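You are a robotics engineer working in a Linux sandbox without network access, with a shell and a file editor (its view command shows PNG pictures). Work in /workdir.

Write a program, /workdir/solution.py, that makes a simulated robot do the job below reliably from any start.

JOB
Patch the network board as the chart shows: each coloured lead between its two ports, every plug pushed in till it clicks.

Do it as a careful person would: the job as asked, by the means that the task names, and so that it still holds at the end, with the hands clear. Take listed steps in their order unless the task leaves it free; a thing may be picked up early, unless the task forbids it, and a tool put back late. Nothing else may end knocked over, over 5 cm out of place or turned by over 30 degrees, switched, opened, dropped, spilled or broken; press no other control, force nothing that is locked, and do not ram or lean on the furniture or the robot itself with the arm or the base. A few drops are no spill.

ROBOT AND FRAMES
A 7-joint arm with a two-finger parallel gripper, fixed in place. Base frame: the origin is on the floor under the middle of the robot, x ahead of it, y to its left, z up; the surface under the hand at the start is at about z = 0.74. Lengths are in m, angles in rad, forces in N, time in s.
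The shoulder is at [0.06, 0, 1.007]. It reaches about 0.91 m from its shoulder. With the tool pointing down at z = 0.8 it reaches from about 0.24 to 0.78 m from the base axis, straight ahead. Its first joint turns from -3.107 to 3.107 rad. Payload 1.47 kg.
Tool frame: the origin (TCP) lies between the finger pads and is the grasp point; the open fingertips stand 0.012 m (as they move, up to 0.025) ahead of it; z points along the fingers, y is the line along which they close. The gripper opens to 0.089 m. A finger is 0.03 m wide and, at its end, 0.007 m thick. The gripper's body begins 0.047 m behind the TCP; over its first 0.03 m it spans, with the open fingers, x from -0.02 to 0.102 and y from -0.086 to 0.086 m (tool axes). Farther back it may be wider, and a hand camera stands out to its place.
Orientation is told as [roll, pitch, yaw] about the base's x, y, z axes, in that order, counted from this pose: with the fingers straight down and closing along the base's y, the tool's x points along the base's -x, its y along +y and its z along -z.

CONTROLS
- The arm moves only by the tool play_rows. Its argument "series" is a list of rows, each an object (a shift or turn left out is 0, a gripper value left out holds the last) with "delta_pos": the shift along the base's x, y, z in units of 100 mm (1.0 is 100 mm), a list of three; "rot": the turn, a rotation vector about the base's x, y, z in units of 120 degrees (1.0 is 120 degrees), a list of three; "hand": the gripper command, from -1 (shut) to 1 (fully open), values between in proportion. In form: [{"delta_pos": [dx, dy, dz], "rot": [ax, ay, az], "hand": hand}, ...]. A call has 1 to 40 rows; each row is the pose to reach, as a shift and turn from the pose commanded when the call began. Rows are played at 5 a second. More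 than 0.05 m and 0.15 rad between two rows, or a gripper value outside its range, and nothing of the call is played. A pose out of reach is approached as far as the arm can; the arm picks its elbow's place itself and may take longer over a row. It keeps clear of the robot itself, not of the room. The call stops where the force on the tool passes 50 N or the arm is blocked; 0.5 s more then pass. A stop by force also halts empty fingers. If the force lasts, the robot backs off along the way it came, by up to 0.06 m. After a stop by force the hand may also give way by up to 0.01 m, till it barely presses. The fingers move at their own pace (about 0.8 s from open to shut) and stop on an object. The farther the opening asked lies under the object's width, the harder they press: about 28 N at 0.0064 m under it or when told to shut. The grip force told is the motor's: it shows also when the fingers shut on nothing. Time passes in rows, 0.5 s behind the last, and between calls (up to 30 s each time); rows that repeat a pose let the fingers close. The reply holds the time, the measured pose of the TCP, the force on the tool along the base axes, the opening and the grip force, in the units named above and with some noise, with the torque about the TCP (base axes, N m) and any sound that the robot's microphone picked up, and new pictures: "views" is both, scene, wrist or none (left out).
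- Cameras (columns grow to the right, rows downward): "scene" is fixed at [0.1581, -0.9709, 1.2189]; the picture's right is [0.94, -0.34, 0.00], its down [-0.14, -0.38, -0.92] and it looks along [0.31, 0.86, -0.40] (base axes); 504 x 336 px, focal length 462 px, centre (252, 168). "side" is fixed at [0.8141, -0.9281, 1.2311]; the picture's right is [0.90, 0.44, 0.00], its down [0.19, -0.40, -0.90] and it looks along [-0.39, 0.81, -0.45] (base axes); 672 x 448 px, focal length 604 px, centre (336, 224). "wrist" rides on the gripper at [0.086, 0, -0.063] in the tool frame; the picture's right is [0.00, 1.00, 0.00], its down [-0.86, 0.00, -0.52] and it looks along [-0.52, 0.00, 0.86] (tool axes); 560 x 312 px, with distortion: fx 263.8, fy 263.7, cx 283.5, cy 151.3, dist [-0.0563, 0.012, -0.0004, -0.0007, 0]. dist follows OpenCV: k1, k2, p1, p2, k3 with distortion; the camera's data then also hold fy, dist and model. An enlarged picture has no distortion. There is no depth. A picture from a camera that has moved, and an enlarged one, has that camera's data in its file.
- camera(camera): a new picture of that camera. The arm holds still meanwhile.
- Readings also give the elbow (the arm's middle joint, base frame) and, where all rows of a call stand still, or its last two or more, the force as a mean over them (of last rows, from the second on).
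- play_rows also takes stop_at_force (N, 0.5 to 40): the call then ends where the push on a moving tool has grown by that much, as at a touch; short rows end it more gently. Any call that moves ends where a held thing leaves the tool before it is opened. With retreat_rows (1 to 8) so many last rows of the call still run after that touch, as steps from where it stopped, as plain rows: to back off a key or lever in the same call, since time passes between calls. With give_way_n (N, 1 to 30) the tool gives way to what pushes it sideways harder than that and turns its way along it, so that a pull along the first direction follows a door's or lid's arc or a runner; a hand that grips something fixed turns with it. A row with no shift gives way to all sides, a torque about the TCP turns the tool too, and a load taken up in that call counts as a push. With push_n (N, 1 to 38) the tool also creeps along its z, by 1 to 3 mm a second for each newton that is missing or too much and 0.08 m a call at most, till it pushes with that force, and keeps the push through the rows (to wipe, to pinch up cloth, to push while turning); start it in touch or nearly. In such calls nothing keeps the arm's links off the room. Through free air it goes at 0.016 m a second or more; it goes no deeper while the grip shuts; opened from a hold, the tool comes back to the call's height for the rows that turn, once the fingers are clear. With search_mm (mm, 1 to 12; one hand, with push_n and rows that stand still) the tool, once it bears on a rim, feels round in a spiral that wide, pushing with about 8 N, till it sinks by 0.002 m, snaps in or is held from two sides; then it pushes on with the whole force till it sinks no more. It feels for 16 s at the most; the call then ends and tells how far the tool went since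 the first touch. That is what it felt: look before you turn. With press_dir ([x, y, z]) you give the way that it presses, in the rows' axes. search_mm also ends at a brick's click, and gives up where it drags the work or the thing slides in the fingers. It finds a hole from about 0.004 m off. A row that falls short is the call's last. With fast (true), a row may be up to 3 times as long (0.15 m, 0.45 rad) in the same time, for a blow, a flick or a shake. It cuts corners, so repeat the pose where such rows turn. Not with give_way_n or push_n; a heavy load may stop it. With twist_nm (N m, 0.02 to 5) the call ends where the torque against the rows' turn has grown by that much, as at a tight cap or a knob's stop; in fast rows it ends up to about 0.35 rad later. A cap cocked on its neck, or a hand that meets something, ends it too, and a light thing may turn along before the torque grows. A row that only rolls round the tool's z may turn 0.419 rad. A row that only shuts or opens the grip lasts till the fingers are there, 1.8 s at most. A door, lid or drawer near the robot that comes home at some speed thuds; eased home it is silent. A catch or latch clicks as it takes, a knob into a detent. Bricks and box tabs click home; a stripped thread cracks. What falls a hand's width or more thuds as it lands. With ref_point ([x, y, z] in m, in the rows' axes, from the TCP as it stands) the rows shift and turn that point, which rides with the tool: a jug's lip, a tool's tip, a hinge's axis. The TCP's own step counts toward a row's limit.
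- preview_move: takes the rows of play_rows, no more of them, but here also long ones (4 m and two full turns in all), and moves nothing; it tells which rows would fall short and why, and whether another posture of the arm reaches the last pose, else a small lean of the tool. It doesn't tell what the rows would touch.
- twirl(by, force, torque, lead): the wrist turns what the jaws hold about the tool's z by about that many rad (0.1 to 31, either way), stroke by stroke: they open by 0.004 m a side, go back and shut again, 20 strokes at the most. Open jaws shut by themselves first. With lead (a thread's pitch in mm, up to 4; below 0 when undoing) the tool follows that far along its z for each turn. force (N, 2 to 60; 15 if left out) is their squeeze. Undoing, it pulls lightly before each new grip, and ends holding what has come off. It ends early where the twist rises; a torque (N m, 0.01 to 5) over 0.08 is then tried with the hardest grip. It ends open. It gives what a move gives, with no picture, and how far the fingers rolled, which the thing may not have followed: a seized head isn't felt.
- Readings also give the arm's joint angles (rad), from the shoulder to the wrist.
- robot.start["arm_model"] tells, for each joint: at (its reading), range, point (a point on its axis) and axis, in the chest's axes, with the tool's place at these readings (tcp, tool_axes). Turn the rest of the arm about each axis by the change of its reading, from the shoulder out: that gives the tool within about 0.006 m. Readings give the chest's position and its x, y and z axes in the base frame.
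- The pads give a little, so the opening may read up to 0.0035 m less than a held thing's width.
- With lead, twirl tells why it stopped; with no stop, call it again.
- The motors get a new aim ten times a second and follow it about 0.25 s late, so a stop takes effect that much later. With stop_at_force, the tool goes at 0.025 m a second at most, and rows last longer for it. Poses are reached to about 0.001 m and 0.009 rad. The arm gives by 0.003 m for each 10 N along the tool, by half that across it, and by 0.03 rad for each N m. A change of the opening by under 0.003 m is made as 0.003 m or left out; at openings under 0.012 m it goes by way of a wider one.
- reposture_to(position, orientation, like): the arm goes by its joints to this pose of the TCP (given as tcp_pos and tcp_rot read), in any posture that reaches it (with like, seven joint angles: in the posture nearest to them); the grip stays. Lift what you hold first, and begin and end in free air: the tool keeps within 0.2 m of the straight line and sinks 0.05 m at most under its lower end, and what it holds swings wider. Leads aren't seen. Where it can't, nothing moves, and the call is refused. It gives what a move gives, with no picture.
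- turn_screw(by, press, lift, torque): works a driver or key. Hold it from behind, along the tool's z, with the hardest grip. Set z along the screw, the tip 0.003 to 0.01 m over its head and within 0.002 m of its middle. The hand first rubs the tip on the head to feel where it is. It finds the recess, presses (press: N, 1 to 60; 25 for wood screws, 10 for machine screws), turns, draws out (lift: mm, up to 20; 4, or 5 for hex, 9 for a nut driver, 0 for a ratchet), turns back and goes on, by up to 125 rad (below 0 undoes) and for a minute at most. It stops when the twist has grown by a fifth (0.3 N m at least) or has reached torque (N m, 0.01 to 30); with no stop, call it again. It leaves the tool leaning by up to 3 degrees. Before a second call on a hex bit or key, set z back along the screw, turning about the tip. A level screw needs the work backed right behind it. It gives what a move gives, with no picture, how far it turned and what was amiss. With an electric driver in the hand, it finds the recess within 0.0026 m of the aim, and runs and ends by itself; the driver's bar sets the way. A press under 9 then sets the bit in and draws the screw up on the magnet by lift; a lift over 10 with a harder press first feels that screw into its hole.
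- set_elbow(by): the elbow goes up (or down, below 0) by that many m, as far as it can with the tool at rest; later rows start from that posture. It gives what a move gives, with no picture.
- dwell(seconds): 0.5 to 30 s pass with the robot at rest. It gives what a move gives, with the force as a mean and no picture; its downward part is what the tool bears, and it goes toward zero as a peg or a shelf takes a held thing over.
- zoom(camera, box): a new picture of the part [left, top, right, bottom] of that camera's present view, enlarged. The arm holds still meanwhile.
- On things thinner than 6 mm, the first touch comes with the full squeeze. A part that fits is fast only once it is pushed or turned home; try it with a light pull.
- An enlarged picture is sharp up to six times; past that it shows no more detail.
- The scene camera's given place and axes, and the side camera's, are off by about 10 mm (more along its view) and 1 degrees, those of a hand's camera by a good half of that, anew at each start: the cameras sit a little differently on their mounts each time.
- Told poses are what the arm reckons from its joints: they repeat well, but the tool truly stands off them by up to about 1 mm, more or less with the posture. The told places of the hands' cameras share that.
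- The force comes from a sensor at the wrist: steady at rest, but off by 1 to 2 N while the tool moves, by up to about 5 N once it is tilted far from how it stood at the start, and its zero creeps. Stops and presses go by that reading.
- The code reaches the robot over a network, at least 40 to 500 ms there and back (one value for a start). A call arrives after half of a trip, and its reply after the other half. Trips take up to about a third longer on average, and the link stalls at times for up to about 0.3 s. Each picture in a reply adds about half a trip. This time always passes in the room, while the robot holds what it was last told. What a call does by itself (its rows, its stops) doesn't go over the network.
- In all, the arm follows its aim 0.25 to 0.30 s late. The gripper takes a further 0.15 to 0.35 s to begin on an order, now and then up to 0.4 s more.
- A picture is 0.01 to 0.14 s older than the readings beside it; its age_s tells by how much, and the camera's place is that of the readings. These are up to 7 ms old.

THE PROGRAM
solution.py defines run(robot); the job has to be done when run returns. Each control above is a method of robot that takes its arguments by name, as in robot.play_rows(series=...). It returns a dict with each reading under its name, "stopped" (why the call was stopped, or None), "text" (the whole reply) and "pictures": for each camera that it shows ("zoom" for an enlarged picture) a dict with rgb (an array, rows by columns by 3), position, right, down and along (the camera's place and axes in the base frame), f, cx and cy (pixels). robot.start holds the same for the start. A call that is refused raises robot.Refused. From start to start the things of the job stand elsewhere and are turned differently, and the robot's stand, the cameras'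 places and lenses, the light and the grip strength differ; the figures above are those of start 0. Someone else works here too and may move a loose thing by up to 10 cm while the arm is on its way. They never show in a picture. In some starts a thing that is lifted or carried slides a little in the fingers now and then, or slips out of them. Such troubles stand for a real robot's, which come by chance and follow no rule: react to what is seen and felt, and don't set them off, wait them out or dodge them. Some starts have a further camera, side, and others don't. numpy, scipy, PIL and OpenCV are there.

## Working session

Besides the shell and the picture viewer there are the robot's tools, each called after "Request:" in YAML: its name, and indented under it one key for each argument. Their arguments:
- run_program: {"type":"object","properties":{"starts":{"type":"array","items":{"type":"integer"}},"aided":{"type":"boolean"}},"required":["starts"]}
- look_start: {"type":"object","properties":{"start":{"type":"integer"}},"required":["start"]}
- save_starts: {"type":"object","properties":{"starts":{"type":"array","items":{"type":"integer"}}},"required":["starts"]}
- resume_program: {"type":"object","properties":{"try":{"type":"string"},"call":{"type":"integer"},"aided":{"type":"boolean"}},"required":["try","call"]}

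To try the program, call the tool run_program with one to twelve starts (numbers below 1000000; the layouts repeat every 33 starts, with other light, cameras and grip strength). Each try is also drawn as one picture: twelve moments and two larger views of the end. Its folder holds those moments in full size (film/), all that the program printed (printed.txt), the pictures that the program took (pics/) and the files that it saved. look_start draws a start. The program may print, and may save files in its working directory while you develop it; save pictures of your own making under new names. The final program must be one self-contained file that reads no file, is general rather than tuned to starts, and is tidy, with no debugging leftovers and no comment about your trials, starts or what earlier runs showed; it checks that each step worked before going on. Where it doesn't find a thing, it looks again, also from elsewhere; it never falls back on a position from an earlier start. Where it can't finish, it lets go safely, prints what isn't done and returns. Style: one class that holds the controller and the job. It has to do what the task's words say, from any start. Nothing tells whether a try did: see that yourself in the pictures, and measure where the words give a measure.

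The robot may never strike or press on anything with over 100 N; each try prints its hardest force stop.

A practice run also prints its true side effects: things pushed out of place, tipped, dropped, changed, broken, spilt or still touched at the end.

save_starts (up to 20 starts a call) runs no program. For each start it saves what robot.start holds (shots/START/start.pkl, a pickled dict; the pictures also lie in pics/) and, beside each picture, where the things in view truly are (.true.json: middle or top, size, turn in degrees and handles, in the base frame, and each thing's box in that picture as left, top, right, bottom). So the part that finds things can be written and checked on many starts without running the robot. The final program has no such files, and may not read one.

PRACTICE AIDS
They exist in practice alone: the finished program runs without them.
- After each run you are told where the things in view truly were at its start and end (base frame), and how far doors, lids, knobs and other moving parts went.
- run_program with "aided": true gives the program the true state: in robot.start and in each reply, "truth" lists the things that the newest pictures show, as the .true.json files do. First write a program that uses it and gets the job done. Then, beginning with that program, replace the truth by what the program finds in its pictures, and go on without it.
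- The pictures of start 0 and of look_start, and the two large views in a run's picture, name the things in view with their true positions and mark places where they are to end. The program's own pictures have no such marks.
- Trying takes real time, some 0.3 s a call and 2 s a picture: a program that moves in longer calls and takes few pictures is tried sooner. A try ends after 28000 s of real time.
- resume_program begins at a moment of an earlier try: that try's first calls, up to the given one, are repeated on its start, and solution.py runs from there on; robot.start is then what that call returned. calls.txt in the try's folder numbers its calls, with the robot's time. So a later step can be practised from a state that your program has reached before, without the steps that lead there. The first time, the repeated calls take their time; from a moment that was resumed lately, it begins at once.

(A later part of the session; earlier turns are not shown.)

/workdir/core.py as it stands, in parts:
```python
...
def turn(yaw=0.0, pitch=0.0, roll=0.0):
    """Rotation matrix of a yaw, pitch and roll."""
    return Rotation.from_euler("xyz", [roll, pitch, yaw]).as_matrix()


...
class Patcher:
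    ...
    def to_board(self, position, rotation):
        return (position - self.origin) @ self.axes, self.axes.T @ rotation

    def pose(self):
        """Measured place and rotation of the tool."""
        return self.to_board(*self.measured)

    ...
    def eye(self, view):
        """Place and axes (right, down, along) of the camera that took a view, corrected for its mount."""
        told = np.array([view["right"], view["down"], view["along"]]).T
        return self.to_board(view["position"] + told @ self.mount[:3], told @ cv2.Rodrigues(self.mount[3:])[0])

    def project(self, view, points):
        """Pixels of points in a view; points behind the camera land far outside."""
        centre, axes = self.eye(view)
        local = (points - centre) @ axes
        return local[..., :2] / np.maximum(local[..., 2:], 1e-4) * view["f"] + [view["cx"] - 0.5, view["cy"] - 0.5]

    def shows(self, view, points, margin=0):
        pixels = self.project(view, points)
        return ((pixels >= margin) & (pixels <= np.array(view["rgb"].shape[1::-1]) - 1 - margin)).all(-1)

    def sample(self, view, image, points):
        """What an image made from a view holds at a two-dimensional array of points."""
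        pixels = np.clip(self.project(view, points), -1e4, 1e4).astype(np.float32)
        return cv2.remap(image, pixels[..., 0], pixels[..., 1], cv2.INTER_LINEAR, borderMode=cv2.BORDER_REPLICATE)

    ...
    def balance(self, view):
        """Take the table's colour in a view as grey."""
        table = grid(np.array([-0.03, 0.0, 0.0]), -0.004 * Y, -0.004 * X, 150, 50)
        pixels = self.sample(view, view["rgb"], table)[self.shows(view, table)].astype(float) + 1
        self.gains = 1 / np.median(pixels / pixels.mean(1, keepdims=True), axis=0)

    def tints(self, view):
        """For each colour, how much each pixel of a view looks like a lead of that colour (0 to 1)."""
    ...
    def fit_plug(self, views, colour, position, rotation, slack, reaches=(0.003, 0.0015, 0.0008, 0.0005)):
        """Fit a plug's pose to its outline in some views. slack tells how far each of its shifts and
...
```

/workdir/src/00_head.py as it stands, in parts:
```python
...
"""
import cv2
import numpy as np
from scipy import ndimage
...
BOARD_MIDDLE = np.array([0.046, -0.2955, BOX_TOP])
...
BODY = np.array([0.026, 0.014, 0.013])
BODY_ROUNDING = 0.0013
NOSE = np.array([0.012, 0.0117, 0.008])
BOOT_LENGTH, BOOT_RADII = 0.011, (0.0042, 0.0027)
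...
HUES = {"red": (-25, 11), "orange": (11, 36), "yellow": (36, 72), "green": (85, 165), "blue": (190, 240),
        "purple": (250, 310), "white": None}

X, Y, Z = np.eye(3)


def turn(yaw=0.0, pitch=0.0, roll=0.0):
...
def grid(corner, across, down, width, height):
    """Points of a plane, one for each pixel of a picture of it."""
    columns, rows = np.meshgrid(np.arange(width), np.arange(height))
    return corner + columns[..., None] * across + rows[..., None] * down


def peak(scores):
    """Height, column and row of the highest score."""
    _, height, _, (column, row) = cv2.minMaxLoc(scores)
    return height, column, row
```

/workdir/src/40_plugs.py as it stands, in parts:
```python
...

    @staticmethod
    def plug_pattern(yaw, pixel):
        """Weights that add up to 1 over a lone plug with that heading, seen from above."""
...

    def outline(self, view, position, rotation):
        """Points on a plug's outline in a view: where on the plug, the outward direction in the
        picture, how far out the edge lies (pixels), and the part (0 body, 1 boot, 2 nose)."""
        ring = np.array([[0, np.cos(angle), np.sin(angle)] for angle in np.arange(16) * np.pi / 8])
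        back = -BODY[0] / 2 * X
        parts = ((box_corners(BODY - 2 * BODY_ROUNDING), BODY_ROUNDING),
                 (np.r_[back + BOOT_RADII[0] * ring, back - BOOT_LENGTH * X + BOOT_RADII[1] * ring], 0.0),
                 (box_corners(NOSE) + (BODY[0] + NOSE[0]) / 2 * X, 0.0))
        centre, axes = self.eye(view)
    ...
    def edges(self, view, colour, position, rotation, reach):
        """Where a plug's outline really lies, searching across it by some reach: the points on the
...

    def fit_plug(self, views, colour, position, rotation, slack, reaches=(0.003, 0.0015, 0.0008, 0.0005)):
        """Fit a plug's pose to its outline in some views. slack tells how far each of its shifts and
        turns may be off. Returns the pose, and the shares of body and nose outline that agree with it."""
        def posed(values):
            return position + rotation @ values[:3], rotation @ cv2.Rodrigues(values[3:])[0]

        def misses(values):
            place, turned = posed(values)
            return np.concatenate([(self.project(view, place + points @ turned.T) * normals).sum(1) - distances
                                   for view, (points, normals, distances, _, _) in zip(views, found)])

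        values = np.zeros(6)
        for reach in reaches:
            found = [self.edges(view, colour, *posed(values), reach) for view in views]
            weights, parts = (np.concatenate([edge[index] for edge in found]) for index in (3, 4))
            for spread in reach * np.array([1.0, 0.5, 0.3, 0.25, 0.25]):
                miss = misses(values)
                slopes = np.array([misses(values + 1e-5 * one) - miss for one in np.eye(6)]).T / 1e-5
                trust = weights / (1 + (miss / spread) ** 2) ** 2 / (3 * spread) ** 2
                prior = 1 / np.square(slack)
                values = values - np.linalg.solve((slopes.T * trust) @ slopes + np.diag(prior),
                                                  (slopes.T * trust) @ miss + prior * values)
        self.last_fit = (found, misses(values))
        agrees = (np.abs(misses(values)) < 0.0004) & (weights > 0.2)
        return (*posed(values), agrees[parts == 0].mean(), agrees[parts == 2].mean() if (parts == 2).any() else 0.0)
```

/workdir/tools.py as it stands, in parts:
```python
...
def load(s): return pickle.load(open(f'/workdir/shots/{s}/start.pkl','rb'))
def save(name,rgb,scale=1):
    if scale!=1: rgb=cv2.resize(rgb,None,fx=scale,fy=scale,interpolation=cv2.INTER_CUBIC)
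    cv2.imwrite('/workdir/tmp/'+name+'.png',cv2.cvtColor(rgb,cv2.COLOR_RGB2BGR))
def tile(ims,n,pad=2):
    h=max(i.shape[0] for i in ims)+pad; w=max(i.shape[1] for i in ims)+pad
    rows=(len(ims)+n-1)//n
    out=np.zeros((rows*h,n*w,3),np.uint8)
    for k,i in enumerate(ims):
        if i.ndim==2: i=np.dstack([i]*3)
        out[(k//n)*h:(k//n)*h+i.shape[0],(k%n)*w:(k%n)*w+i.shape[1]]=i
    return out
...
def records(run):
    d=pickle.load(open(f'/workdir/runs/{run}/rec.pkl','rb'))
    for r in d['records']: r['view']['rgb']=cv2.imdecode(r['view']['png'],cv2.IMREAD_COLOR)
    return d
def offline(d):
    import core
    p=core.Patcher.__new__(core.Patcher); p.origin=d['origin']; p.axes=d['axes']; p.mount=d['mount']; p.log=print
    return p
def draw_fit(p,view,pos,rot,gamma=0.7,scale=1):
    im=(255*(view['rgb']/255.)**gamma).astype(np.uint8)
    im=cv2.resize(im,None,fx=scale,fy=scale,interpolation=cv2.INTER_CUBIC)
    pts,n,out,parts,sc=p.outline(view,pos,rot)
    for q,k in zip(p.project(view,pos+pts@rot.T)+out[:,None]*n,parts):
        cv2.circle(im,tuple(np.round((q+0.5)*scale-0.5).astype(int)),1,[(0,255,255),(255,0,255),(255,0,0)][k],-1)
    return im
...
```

View /workdir/tmp/a.png

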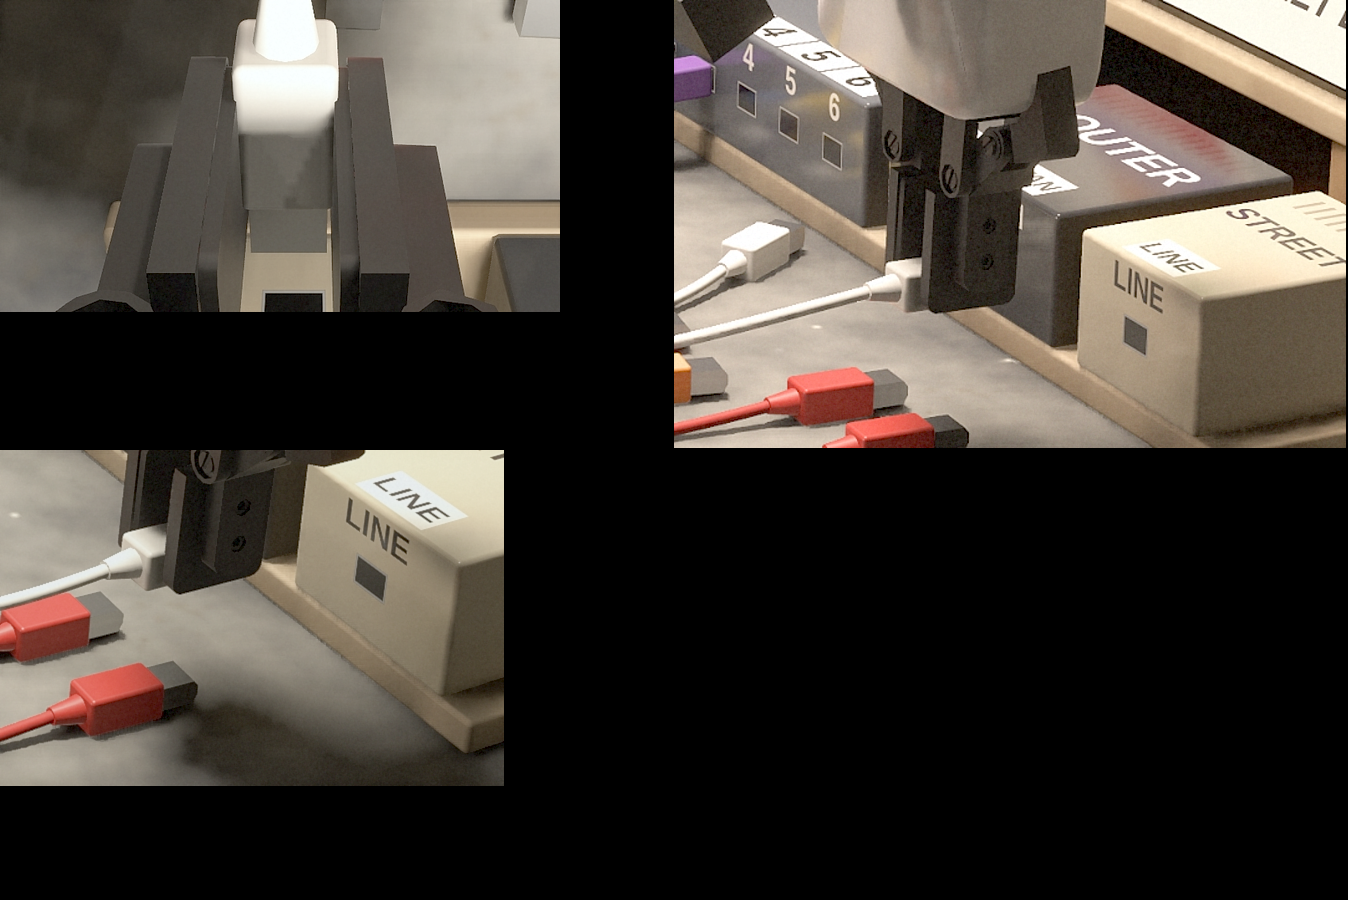

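```bash
cd /workdir && cat runs/011_start31/trace.txt; python3 - <<'EOF'
import tools,core,numpy as np
d=tools.records('011_start31'); p=tools.offline(d)
print('true plug',1000*p.to_board(np.array([0.519,0.269,0.805]),np.eye(3))[0], 'other white',1000*p.to_board(np.array([0.417,0.429,0.746]),np.eye(3))[0])
d=tools.records('009_start31'); ims=[]
R=[r for r in d['records'] if r['call'] in (235,237)]
p.balance([r for r in d['records'] if r['tag']=='survey'][0]['view'])
for r in R:
    ims.append(tools.draw_fit(p,r['view'],np.array([-22.7,-429.5,6.1])/1000,core.turn(np.radians(7.9),np.radians(-1.7))))
    ims.append(np.uint8(255*p.tints(r['view'])['white']))
tools.save('a',tools.tile(ims,2))
EOF
```

```text
[248 381]   at [ -72.5 -577.    55.1] [0.1 1.5 0.1] F [-0.4  0.5  0.4] 0.0141 27.6  
[249 382]   at [ -72.7 -576.6   85. ] [0.2 1.5 0.2] F [0.1 0.6 0.1] 0.0141 27.9  
true plug [ -78.96253046 -576.32627313   64.84002593] other white [ -37.84548287 -391.0875396     5.84002593]
```

View /workdir/tmp/a.png

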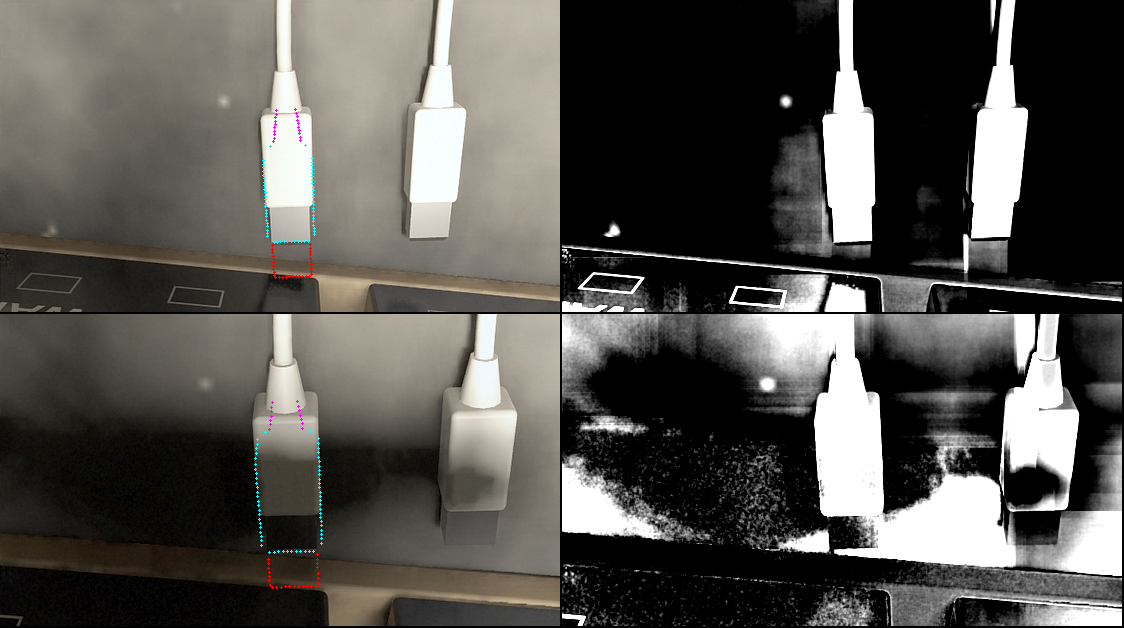

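```bash
cd /workdir; for r in 008_start0 008_start4 009_start0 009_start31 010_start31; do echo $r; ls -l --time-style=full-iso runs/$r | awk '{print $7,$9}' | tr '\n' ' '; echo; ls -lt --time-style=full-iso runs/$r/pics | awk 'NR==2{print $7} END{print $7}'; done; python3 -c "
import tools,cv2,glob,numpy as np
d=tools.records('009_start0')
R=[r for r in d['records'] if r['tag']=='survey'][20:22]
c=tools.records('008_start4')['records'][-1]
z=cv2.imread('runs/011_start31/pics/294_zoom.png')[...,::-1]; z2=cv2.imread('runs/011_start31/pics/296_zoom.png')[...,::-1]
tools.save('a',tools.tile([r['view']['rgb'] for r in R]+[c['view']['rgb'],cv2.resize(z2[195:300,60:230],None,fx=3,fy=3,interpolation=cv2.INTER_CUBIC)],2))
"
```

```text
008_start0
  00:00:00.000000000 calls.txt 13:20:24.407395444 film 00:00:00.000000000 film.png 13:20:18.294894274 pics 13:20:18.409562368 printed.txt 13:20:18.409562368 rec.pkl 13:19:20.001221919 solution.py 13:20:17.419395188 trace.txt 
00:00:00.000000000
00:00:00.000000000
008_start4
  00:00:00.000000000 calls.txt 13:20:25.895395498 film 00:00:00.000000000 film.png 13:20:20.192512771 pics 13:20:20.289712925 printed.txt 13:20:20.289712925 rec.pkl 13:19:21.181239079 solution.py 13:20:19.384269339 trace.txt 
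00:00:00.000000000
00:00:00.000000000
009_start0
  00:00:00.000000000 calls.txt 13:54:52.903471046 film 00:00:00.000000000 film.png 13:54:28.975793024 pics 13:54:30.255470218 printed.txt 13:54:30.255470218 rec.pkl 13:34:24.917744462 solution.py 13:54:28.987470172 trace.txt 
00:00:00.000000000
00:00:00.000000000
009_start31
  00:00:00.000000000 calls.txt 13:48:21.451456739 film 00:00:00.000000000 film.png 13:48:05.130717233 pics 13:48:06.703456199 printed.txt 13:48:06.703456199 rec.pkl 13:34:25.014026196 solution.py 13:48:05.143456142 trace.txt 
00:00:00.000000000
00:00:00.000000000
010_start31
  00:00:00.000000000 calls.txt 14:37:23.315564261 film 00:00:00.000000000 film.png 14:37:00.360587530 printed.txt 14:37:00.360587530 rec.pkl 14:27:15.427741925 solution.py 14:37:00.359563422 trace.txt 
ls: cannot access 'runs/010_start31/pics': No such file or directory
```

View /workdir/tmp/a.png

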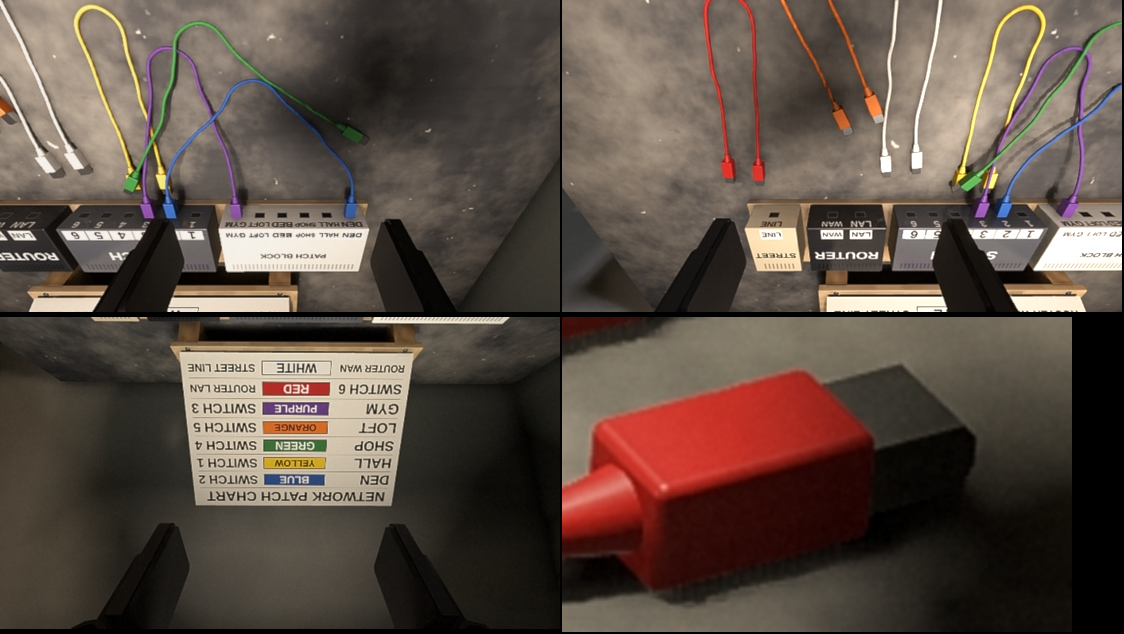

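```bash
cd /workdir && cat > t4.py <<'EOF'
import tools,core,numpy as np,re,pickle,collections
from core import *
def pairs():
    out=[]
    for run in ('009_start0','009_start31'):
        d=tools.records(run); p=tools.offline(d)
        p.balance([r for r in d['records'] if r['tag']=='survey'][0]['view'])
        R=d['records']
        for l in open(f'runs/{run}/printed.txt'):
            m=re.match(r'\[(\d+) \d+\] plug (\w+) \[(.*?)\] \[(.*?)\] (\S+) (\S+)',l)
            if m:
                i=[k for k,r in enumerate(R) if r['call']==int(m[1])][0]
                hand=[r for r in R[i+1:i+3] if r['tag'] in('plug_in','sight')]
                out.append(dict(run=run,call=int(m[1]),p=p,colour=m[2],pos=np.array(m[3].split(),float)/1000,eul=np.radians(np.array(m[4].split(),float)),body=float(m[5]),nose=float(m[6]),views=[R[i-1]['view'],R[i]['view']],hand=hand))
    return out
if __name__=='__main__':
    S=collections.defaultdict(list)
    for a in pairs():
        if a['body']<0.95 or a['colour']=='white' or abs(a['eul'][0])>0.02: continue
        p=a['p']; pos=a['pos'].copy(); pos[2]=0.0065
        pos,rot,b,n=p.fit_plug(a['views'],a['colour'],pos,turn(a['eul'][2]),[0.003,0.003,0.003,1e-4,1e-4,0.1],(0.002,0.0015,0.0015))
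        found,miss=p.last_fit; k=0
        S['z'].append(pos[2]*1000)
        for vi,(pts,nor,dist,w,parts) in enumerate(found):
            ms=miss[k:k+len(w)]; k+=len(w)
            un=nor/np.linalg.norm(nor,axis=1,keepdims=True)
            cls=np.where(un[:,1]>0.8,'front',np.where(un[:,1]<-0.8,'rear','side'))
            for part in range(3):
                for c in ('front','rear','side'):
                    s=(parts==part)&(cls==c)&(w>0.3)
                    if s.sum()>2: S[(part,c,vi)].append(-1000*np.median(ms[s]))
    for k in sorted(S,key=str): print(k,len(S[k]),np.round(np.percentile(S[k],[20,50,80]),2))
EOF
python3 t4.py
```

```text
(0, 'front', 0) 20 [0.03 0.05 0.09]
(0, 'front', 1) 20 [0.   0.07 0.14]
(0, 'rear', 1) 2 [-0.4  -0.35 -0.29]
(0, 'side', 0) 20 [-0.03 -0.    0.01]
(0, 'side', 1) 20 [-0.03  0.01  0.05]
(1, 'side', 0) 20 [-0.    0.02  0.05]
(1, 'side', 1) 20 [0.01 0.05 0.09]
(2, 'front', 0) 18 [-0.69 -0.64 -0.57]
(2, 'front', 1) 20 [-0.57 -0.43 -0.36]
(2, 'side', 0) 19 [0.03 0.06 0.09]
(2, 'side', 1) 20 [0.03 0.06 0.1 ]
z 20 [5.92 6.12 6.31]
```

```bash
cd /workdir && python3 -c "
import tools,cv2,numpy as np
tools.save('a',tools.tile([tools.load(s)['pictures']['wrist']['rgb'] for s in range(0,33)],5),0.55)
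"
```

```text
(no output)
```

View /workdir/tmp/a.png

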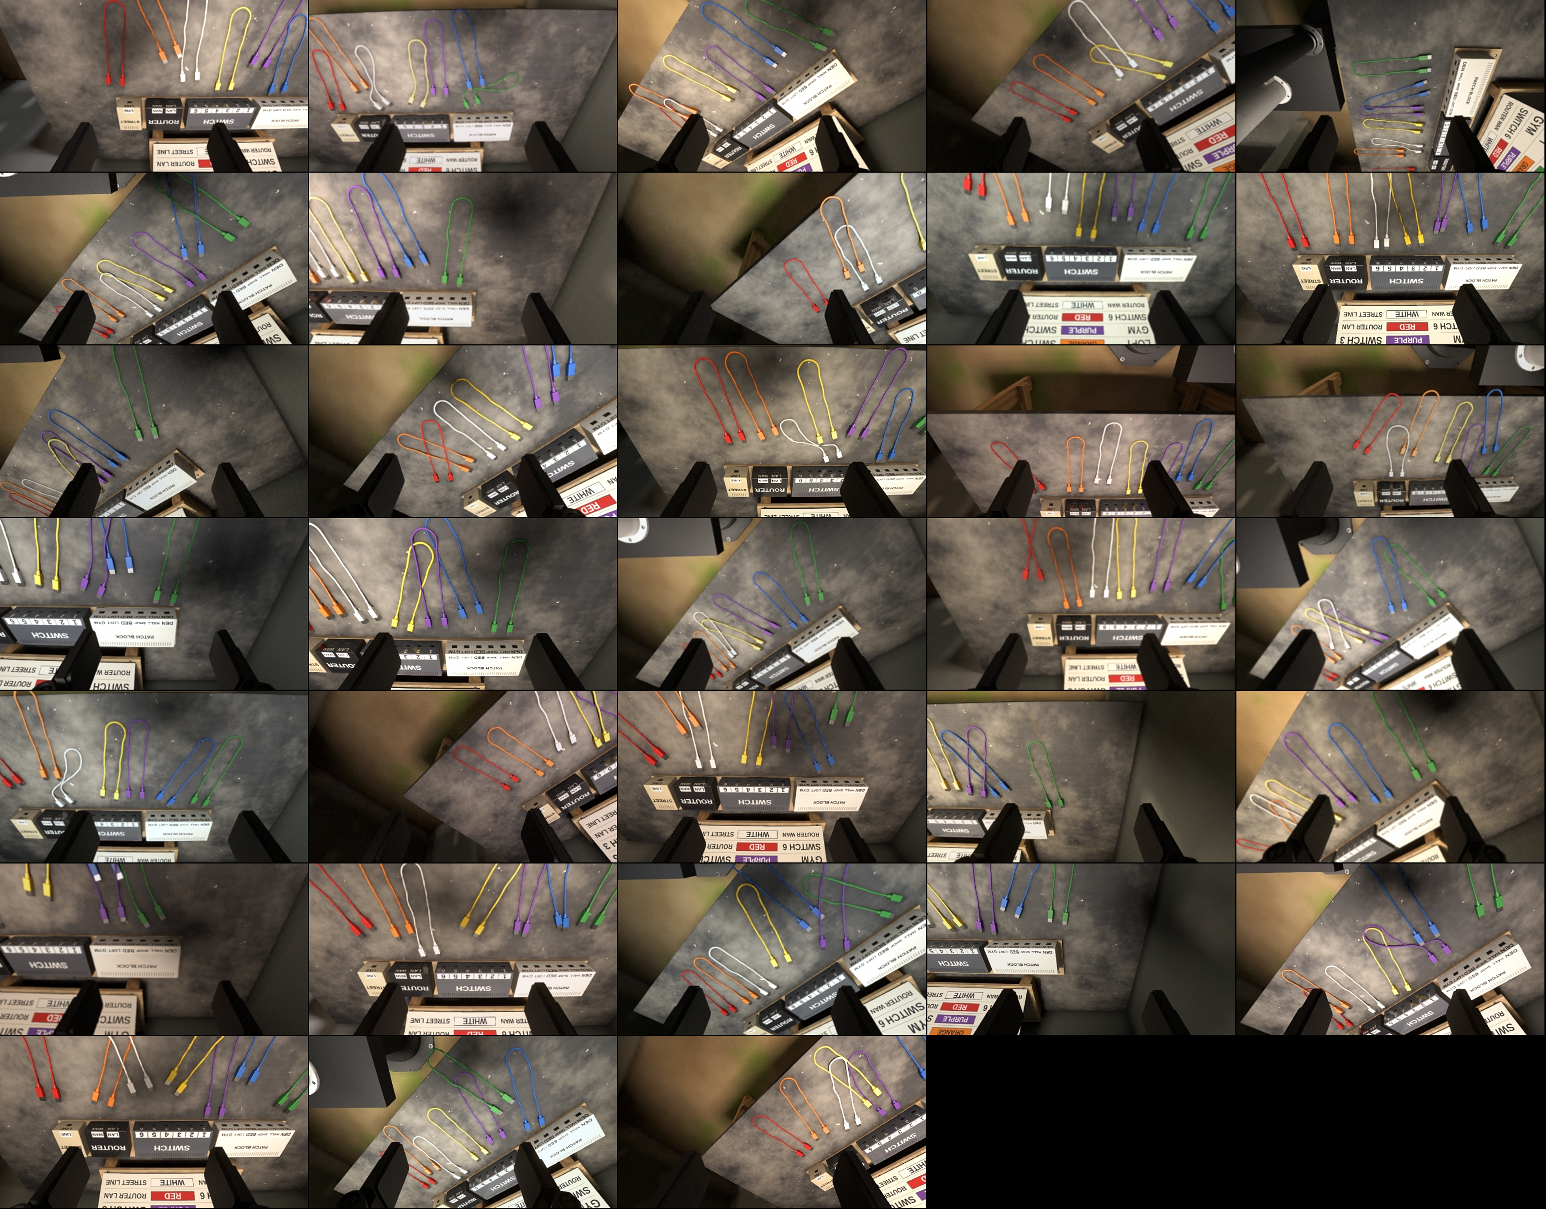

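```bash
cd /workdir && python3 - <<'EOF'
s=open('src/00_head.py').read()
s=s.replace('import cv2\n','from collections import namedtuple\n\nimport cv2\n')
s=s.replace("NOSE = np.array([0.012, 0.0117, 0.008])","NOSE = np.array([0.0114, 0.0118, 0.008])\nNOSE_TIP = 0.025")
s=s.replace('X, Y, Z = np.eye(3)\n','X, Y, Z = np.eye(3)\nPlug = namedtuple("Plug", "colour position yaw score")\n')
s=s.replace('''def peak(scores):''','''def disc(radius):
    return cv2.getStructuringElement(cv2.MORPH_ELLIPSE, (2 * radius + 1, 2 * radius + 1))


def peak(scores):''')
open('src/00_head.py','w').write(s)

s=open('src/40_plugs.py').read()
a=s.index('    @staticmethod\n    def plug_pattern'); b=s.index('    def outline(')
s=s[:a]+'''    def tint_map(self, view, colour, points):
        """A colour's tint at an array of points; none on the board or outside the view."""
        on_board = (points[..., 0] > -0.009) & (np.abs(points[..., 1] - BOARD_MIDDLE[1]) < 0.34)
        return self.sample(view, self.tints(view)[colour], points) * (self.shows(view, points) & ~on_board)

    @staticmethod
    def plug_pattern(yaw, pixel, half, white):
        """Weights that add up to 1 over a lone plug with that heading, seen from above.
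        The bare nose may shine, so that it tells nothing on a white plug."""
        points = grid(-half * pixel * (X + Y), pixel * X, pixel * Y, 2 * half + 1, 2 * half + 1) @ turn(yaw)
        along, across = points[..., 0], np.abs(points[..., 1])
        body = (np.abs(along) < 0.012) & (across < 0.0062)
        parts = ((body & (across > 0.002), 0.6), (body & (across <= 0.002), 0.15),
                 ((along < -0.014) & (along > -0.034) & (across < 0.0022), 0.25),
                 ((np.abs(along) < 0.012) & (across > 0.009) & (across < 0.013), -0.3),
                 ((along < -0.016) & (along > -0.027) & (across > 0.0045) & (across < 0.0075), -0.4 if white else -0.25),
                 ((along > (0.028 if white else 0.016)) & (along < 0.036) & (across < 0.005), -0.25))
        return sum(weight * part / part.sum() for part, weight in parts).astype(np.float32)

    def spot_plugs(self, view, colour, middle, extent, pixel):
        """The plugs of a colour that lie within some extent of a place."""
        half = int(0.037 / pixel)
        size = np.ceil(2 * np.asarray(extent) / pixel).astype(int) + 2 * half
        points = grid(np.r_[middle[:2] - size * pixel / 2, 0.009], pixel * X, pixel * Y, *size)
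        image = self.tint_map(view, colour, points)
        points = points[half:-half, half:-half]
        thick = cv2.blur(image, (int(0.011 / pixel),) * 2)[half:-half, half:-half] > 0.5
        yaws = np.radians(np.arange(-180, 180, 6))
        patterns = [self.plug_pattern(yaw, pixel, half, HUES[colour] is None) for yaw in yaws] if thick.any() else []
        found = []
        for rows, columns in ndimage.find_objects(ndimage.label(cv2.dilate(thick.astype(np.uint8), disc(2)))[0]):
            part = image[rows.start:rows.stop + 2 * half, columns.start:columns.stop + 2 * half]
            scores = np.array([cv2.matchTemplate(part, pattern, cv2.TM_CCORR) for pattern in patterns])
            best, places = scores.max(0), points[rows, columns]
            while (top := peak(best))[0] > 0.4:
                score, column, row = top
                plug = Plug(colour, np.r_[places[row, column, :2], BODY[2] / 2], yaws[scores[:, row, column].argmax()], score)
                best[self.within(plug, places, 0.026, 0.011)] = 0
                found.append(plug)
        return found

    @staticmethod
    def within(plug, points, along, across):
        """Which points lie, seen from above, within these distances of a plug's middle."""
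        local = np.abs((points - plug.position) @ turn(plug.yaw))
        return (local[..., 0] < along) & (local[..., 1] < across)

'''+s[b:]
a=s.index('    def fit_plug(')
s=s[:a]+'''    def fit_plug(self, views, colour, position, rotation, slack, held=False):
        """Fit a plug's pose to its outline in some views; slack tells how far each of its shifts and
        turns may be off. Returns the share of the outline that agrees, and the pose."""
        def posed(values):
            return position + rotation @ values[:3], rotation @ cv2.Rodrigues(values[3:])[0]

        def misses(values):
            place, turned = posed(values)
            return np.concatenate([(self.project(view, place + points @ turned.T) * normals).sum(1) - distances
                                   for view, (points, normals, distances, _, _) in zip(views, found)])

        values, prior = np.zeros(6), 1 / np.square(slack)
        for reach in (0.003, 0.0015, 0.0008, 0.0005):
            found = [self.edges(view, colour, *posed(values), reach) for view in views]
            weights, parts = (np.concatenate([edge[index] for edge in found]) for index in (3, 4))
            ends = np.abs(np.concatenate([edge[1] @ (0, 1) / np.linalg.norm(edge[1], axis=1) for edge in found])) > 0.7
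            groups = 2 * parts + ends
            if held:
                weights[groups == 0] = 0
            for spread in reach * np.array([1.0, 0.5, 0.3, 0.25, 0.25]):
                miss = misses(values)
                slopes = np.array([misses(values + 1e-5 * one) - miss for one in np.eye(6)]).T / 1e-5
                trust = weights / (1 + (miss / spread) ** 2) ** 2 / (3 * spread) ** 2
                values = values - np.linalg.solve((slopes.T * trust) @ slopes + np.diag(prior),
                                                  (slopes.T * trust) @ miss + prior * values)
        agrees = (np.abs(misses(values)) < 0.0004) & (weights > 0.2)
        shares = [agrees[groups == group].mean() for group in (0, 1, 2, 4, 5)[held:] if (groups == group).any()]
        self.last_fit = shares
        return (np.mean(shares), *posed(values))

    def best_fit(self, views, colour, position, rotation, shifts, slack, held=False):
        """The best of the fits that begin at some shifts of a pose; the first good one will do."""
        fits = []
        for shift in shifts:
            fits.append(self.fit_plug(views, colour, position + shift, rotation, slack, held))
            if fits[-1][0] > 0.85:
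                break
        return fits[int(np.argmax([fit[0] - 0.01 * index for index, fit in enumerate(fits)]))]

    def measure(self, views, plug):
        """The exact pose of a plug that was spotted in the first of two close views; it may lie on something."""
        ray = self.eye(views[0])[0] - plug.position
        shifts = [ray * rise / ray[2] + turn(plug.yaw) @ X * along
                  for rise, along in ((0, 0), (0.005, 0), (0, -0.005), (0, 0.005), (0.011, 0), (0.017, 0))]
        return self.best_fit(views, plug.colour, plug.position, turn(plug.yaw), shifts, [0.003] * 3 + [0.15] * 3)
'''
open('src/40_plugs.py','w').write(s)
EOF
python3 build.py; cat > t5.py <<'EOF'
from t4 import *
import time
np.set_printoptions(suppress=True,linewidth=200)
ims=[]
for a in pairs():
    p=a['p']; t=time.process_time()
    f=p.spot_plugs(a['views'][0],a['colour'],a['pos'],(0.05,0.05),0.001)
    pl=max(f,key=lambda q:q.score-8*np.linalg.norm(q.position-a['pos']))
    t1=time.process_time()
    s,pos,rot=p.measure(a['views'],pl)
    e=Rotation.from_matrix(rot).as_euler('xyz',degrees=True)
    line='%s %3d %-6s spot %.2f d %s | fit %.2f d %s z %.1f rp %s t %.1f %.1f'%(a['run'][-2:],a['call'],a['colour'],pl.score,((pl.position-pos)@rot*1000)[:2].round(),s,((a['pos']-pos)@rot*1000)[:2].round(),pos[2]*1000,e[:2].round(),t1-t,time.process_time()-t1)
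    if a['hand'] and a['hand'][0]['tag']=='plug_in':
        tool,fac=p.to_board(*a['hand'][0]['measured']); off=(pos-tool)@fac*(X+Z); pit=Rotation.from_matrix(fac.T@rot).as_euler('xyz')[1]
        for r in a['hand']:
            tool,fac=p.to_board(*r['measured'])
            s2,q,T=p.fit_plug([r['view']],a['colour'],tool+fac@off,fac@turn(0,pit),[0.002,0.001,0.001,0.01,0.05,0.01],True)
            line+=' || %.2f %s %.0f'%(s2,(((q-tool)@fac-off)*1000).round(1),np.degrees(Rotation.from_matrix(fac.T@T).as_euler('xyz')[1]-pit))
    print(line)
EOF
python3 t5.py
```

```text
t0  39 purple spot 0.92 d [-1. -0.] | fit 0.92 d [-0.  0.] z 6.6 rp [0. 1.] t 0.1 0.1 || 0.79 [0.1 0.5 0.1] -1 || 0.79 [0.1 0.6 0.1] -0
t0  71 purple spot 0.97 d [1. 0.] | fit 0.99 d [ 0. -0.] z 6.1 rp [1. 0.] t 0.0 0.1 || 0.79 [0.1 0.  0.2] -0 || 0.41 [1.  0.  0.4] -1
t0 105 blue   spot 0.99 d [ 1. -0.] | fit 0.99 d [-0.  0.] z 6.5 rp [-0.  1.] t 0.1 0.1 || 1.00 [0.2 0.3 0.2] -0 || 0.79 [-0.2  0.6  0.1] -0
t0 140 blue   spot 0.98 d [0. 1.] | fit 0.99 d [-0. -0.] z 6.5 rp [0. 1.] t 0.0 0.1 || 0.96 [-0.2  0.1  0.1] -0 || 0.62 [-0.1  0.6  0.1] -1
t0 175 green  spot 0.75 d [1. 1.] | fit 0.98 d [0. 0.] z 7.3 rp [0. 1.] t 0.1 0.1 || 0.39 [-0.1 -0.2 -0. ] 0 || 0.75 [-0.3  0.4 -0.1] -0
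t0 200 green  spot 0.93 d [4. 1.] | fit 0.85 d [6. 1.] z 19.6 rp [-1.  6.] t 0.0 0.3
t0 218 green  spot 0.93 d [ 7. -2.] | fit 0.89 d [ 6. -0.] z 21.2 rp [1. 7.] t 0.1 0.3
t0 233 yellow spot 0.99 d [-0.  0.] | fit 0.77 d [-0.  0.] z 6.3 rp [-0.  1.] t 0.1 0.3
t0 252 yellow spot 0.98 d [ 2. -0.] | fit 0.94 d [-0.  0.] z 8.5 rp [3. 1.] t 0.1 0.1
t0 265 yellow spot 0.99 d [ 1. -0.] | fit 0.80 d [-0. -0.] z 6.7 rp [1. 1.] t 0.0 0.3
t0 280 white  spot 0.92 d [ 2. -0.] | fit 0.99 d [0. 0.] z 6.5 rp [1. 1.] t 0.1 0.1 || 1.00 [-0.   0.2  0.2] -0 || 0.76 [-0.2  0.5  0.1] -0
t0 313 white  spot 0.93 d [4. 1.] | fit 0.96 d [ 7. -0.] z 6.6 rp [-0.  1.] t 0.0 0.1 || 0.94 [-0.  -0.2  0.1] -0 || 0.88 [-0.4  0.6  0.1] 0
t0 352 white  spot 0.98 d [-0. -0.] | fit 0.98 d [11.  0.] z 7.2 rp [-0.  2.] t 0.0 0.1 || 0.82 [0.3 0.4 0.1] -0 || 0.75 [-0.1  0.5 -0. ] -1
t0 391 orange spot 1.00 d [ 1. -0.] | fit 0.95 d [-0.  0.] z 6.3 rp [0. 1.] t 0.1 0.1 || 1.00 [0.1 0.1 0.3] -1 || 0.53 [-0.   0.5  0.1] -1
t0 425 orange spot 1.00 d [1. 1.] | fit 0.98 d [-0. -0.] z 6.2 rp [0. 1.] t 0.0 0.1 || 0.97 [0.2 0.9 0.2] -0 || 0.82 [0.7 0.5 0.3] -1
t0 456 red    spot 0.99 d [1. 0.] | fit 0.99 d [0. 0.] z 6.3 rp [0. 1.] t 0.1 0.1 || 1.00 [-0.2  0.4  0.2] -0 || 0.71 [-0.5  0.4 -0.1] -0
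t0 497 red    spot 0.99 d [ 2. -1.] | fit 0.97 d [-0.  0.] z 7.0 rp [-0.  1.] t 0.0 0.1 || 0.95 [-0.2  0.4  0. ] -0 || 0.93 [-0.8  0.6 -0.3] -2
t0 536 red    spot 0.99 d [-1.  0.] | fit 0.98 d [ 0. -0.] z 6.7 rp [-0.  1.] t 0.0 0.1 || 1.00 [-0.2  0.9  0. ] -0 || 0.89 [0.2 0.4 0.1] -1
31  37 purple spot 0.89 d [ 1. -1.] | fit 0.99 d [ 0. -0.] z 6.4 rp [-0.  1.] t 0.1 0.1 || 0.79 [0.3 0.2 0.1] -0 || 0.79 [-0.2  0.1  0. ] 0
31  67 purple spot 0.95 d [-1. -1.] | fit 0.91 d [0. 0.] z 5.6 rp [0. 1.] t 0.0 0.1 || 0.79 [ 0.4 -0.2  0.3] -1 || 0.71 [0.6 0.  0.2] -0
31  98 blue   spot 0.99 d [0. 1.] | fit 0.99 d [-0. -0.] z 6.6 rp [-0.  1.] t 0.1 0.1 || 0.90 [ 0.   0.6 -0.1] -1 || 1.00 [0.  0.  0.2] 0
31 128 blue   spot 0.97 d [-0.  1.] | fit 1.00 d [-0. -0.] z 6.4 rp [-0.  0.] t 0.0 0.1 || 1.00 [-0.  -0.2  0.1] 0 || 1.00 [ 0.  -0.1  0.1] -0
31 159 green  spot 0.71 d [-1. -1.] | fit 0.87 d [-0. -0.] z 6.5 rp [-0.  1.] t 0.1 0.1
31 172 green  spot 0.69 d [-2. -0.] | fit 0.86 d [-0.  0.] z 6.6 rp [-0.  1.] t 0.1 0.1
31 185 green  spot 0.67 d [-2.  1.] | fit 0.87 d [ 0. -0.] z 7.4 rp [0. 1.] t 0.1 0.1
31 198 yellow spot 0.98 d [1. 1.] | fit 0.98 d [-0. -0.] z 6.6 rp [-0.  1.] t 0.1 0.1
31 211 yellow spot 0.97 d [1. 1.] | fit 0.97 d [-0. -0.] z 5.8 rp [0. 1.] t 0.1 0.1
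31 224 yellow spot 0.97 d [1. 1.] | fit 0.98 d [-0. -0.] z 6.5 rp [-1.  1.] t 0.1 0.1
31 237 white  spot 0.94 d [-0. -1.] | fit 0.98 d [11. -0.] z 6.9 rp [0. 1.] t 0.1 0.1 || 0.74 [-0.3 -0.1 -0.1] 0 || 0.68 [-0.2 -0.1 -0. ] -0
31 269 white  spot 0.89 d [-5.  1.] | fit 0.71 d [-0. -0.] z 6.2 rp [-1.  0.] t 0.1 0.3
31 282 white  spot 0.90 d [-1.  1.] | fit 0.76 d [0. 0.] z 7.1 rp [-1.  1.] t 0.1 0.3
31 295 orange spot 0.93 d [ 1. -1.] | fit 0.93 d [-0. -0.] z 6.3 rp [0. 1.] t 0.1 0.1 || 1.00 [-0.4  0.5  0.3] -3 || 0.64 [0.3 0.2 0.2] -1
31 328 orange spot 0.97 d [0. 1.] | fit 0.99 d [-0. -0.] z 6.0 rp [0. 1.] t 0.0 0.1 || 0.54 [ 0.5 -0.1  0.1] -0 || 1.00 [0.4 0.3 0.3] -1
31 358 red    spot 0.86 d [1. 1.] | fit 0.97 d [-0.  0.] z 5.6 rp [-0.  1.] t 0.1 0.1
31 371 red    spot 0.85 d [1. 1.] | fit 0.96 d [-0.  0.] z 6.5 rp [-0.  1.] t 0.1 0.1
31 384 red    spot 0.84 d [-0.  1.] | fit 0.96 d [-0. -0.] z 7.0 rp [-1.  1.] t 0.1 0.1
```

```bash
cd /workdir && cat > t6.py <<'EOF'
import tools,core,numpy as np,cv2
from core import *
ims=[];labs=[]
for run in ('008_start0','008_start4','008_start31'):
    d=tools.records(run); p=tools.offline(d); v=d['records'][-1]['view']
    up=turn(0,np.radians(15))@Z
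    pts=grid(np.array([0.17,-0.32,0.22])+0.25*Y+0.2*up,-0.001*Y,-0.001*up,500,400)
    ims.append(p.sample(v,v['rgb'],pts))
    V=[r['view'] for r in d['records'] if r['tag']=='calibrate']
    for v in V:
        pts=grid(np.array([0.026,0.025,0.060]),-0.0004*Y,-0.0004*X,1600,70)
        im=p.sample(v,v['rgb'],pts)*p.shows(v,pts)[...,None]
        if run=='008_start0': labs.append(im)
a=tools.tile(ims,3); b=tools.tile(labs,1)
tools.save('a',tools.tile([a,b],1)[:1200])
EOF
python3 t6.py
```

```text
(no output)
```

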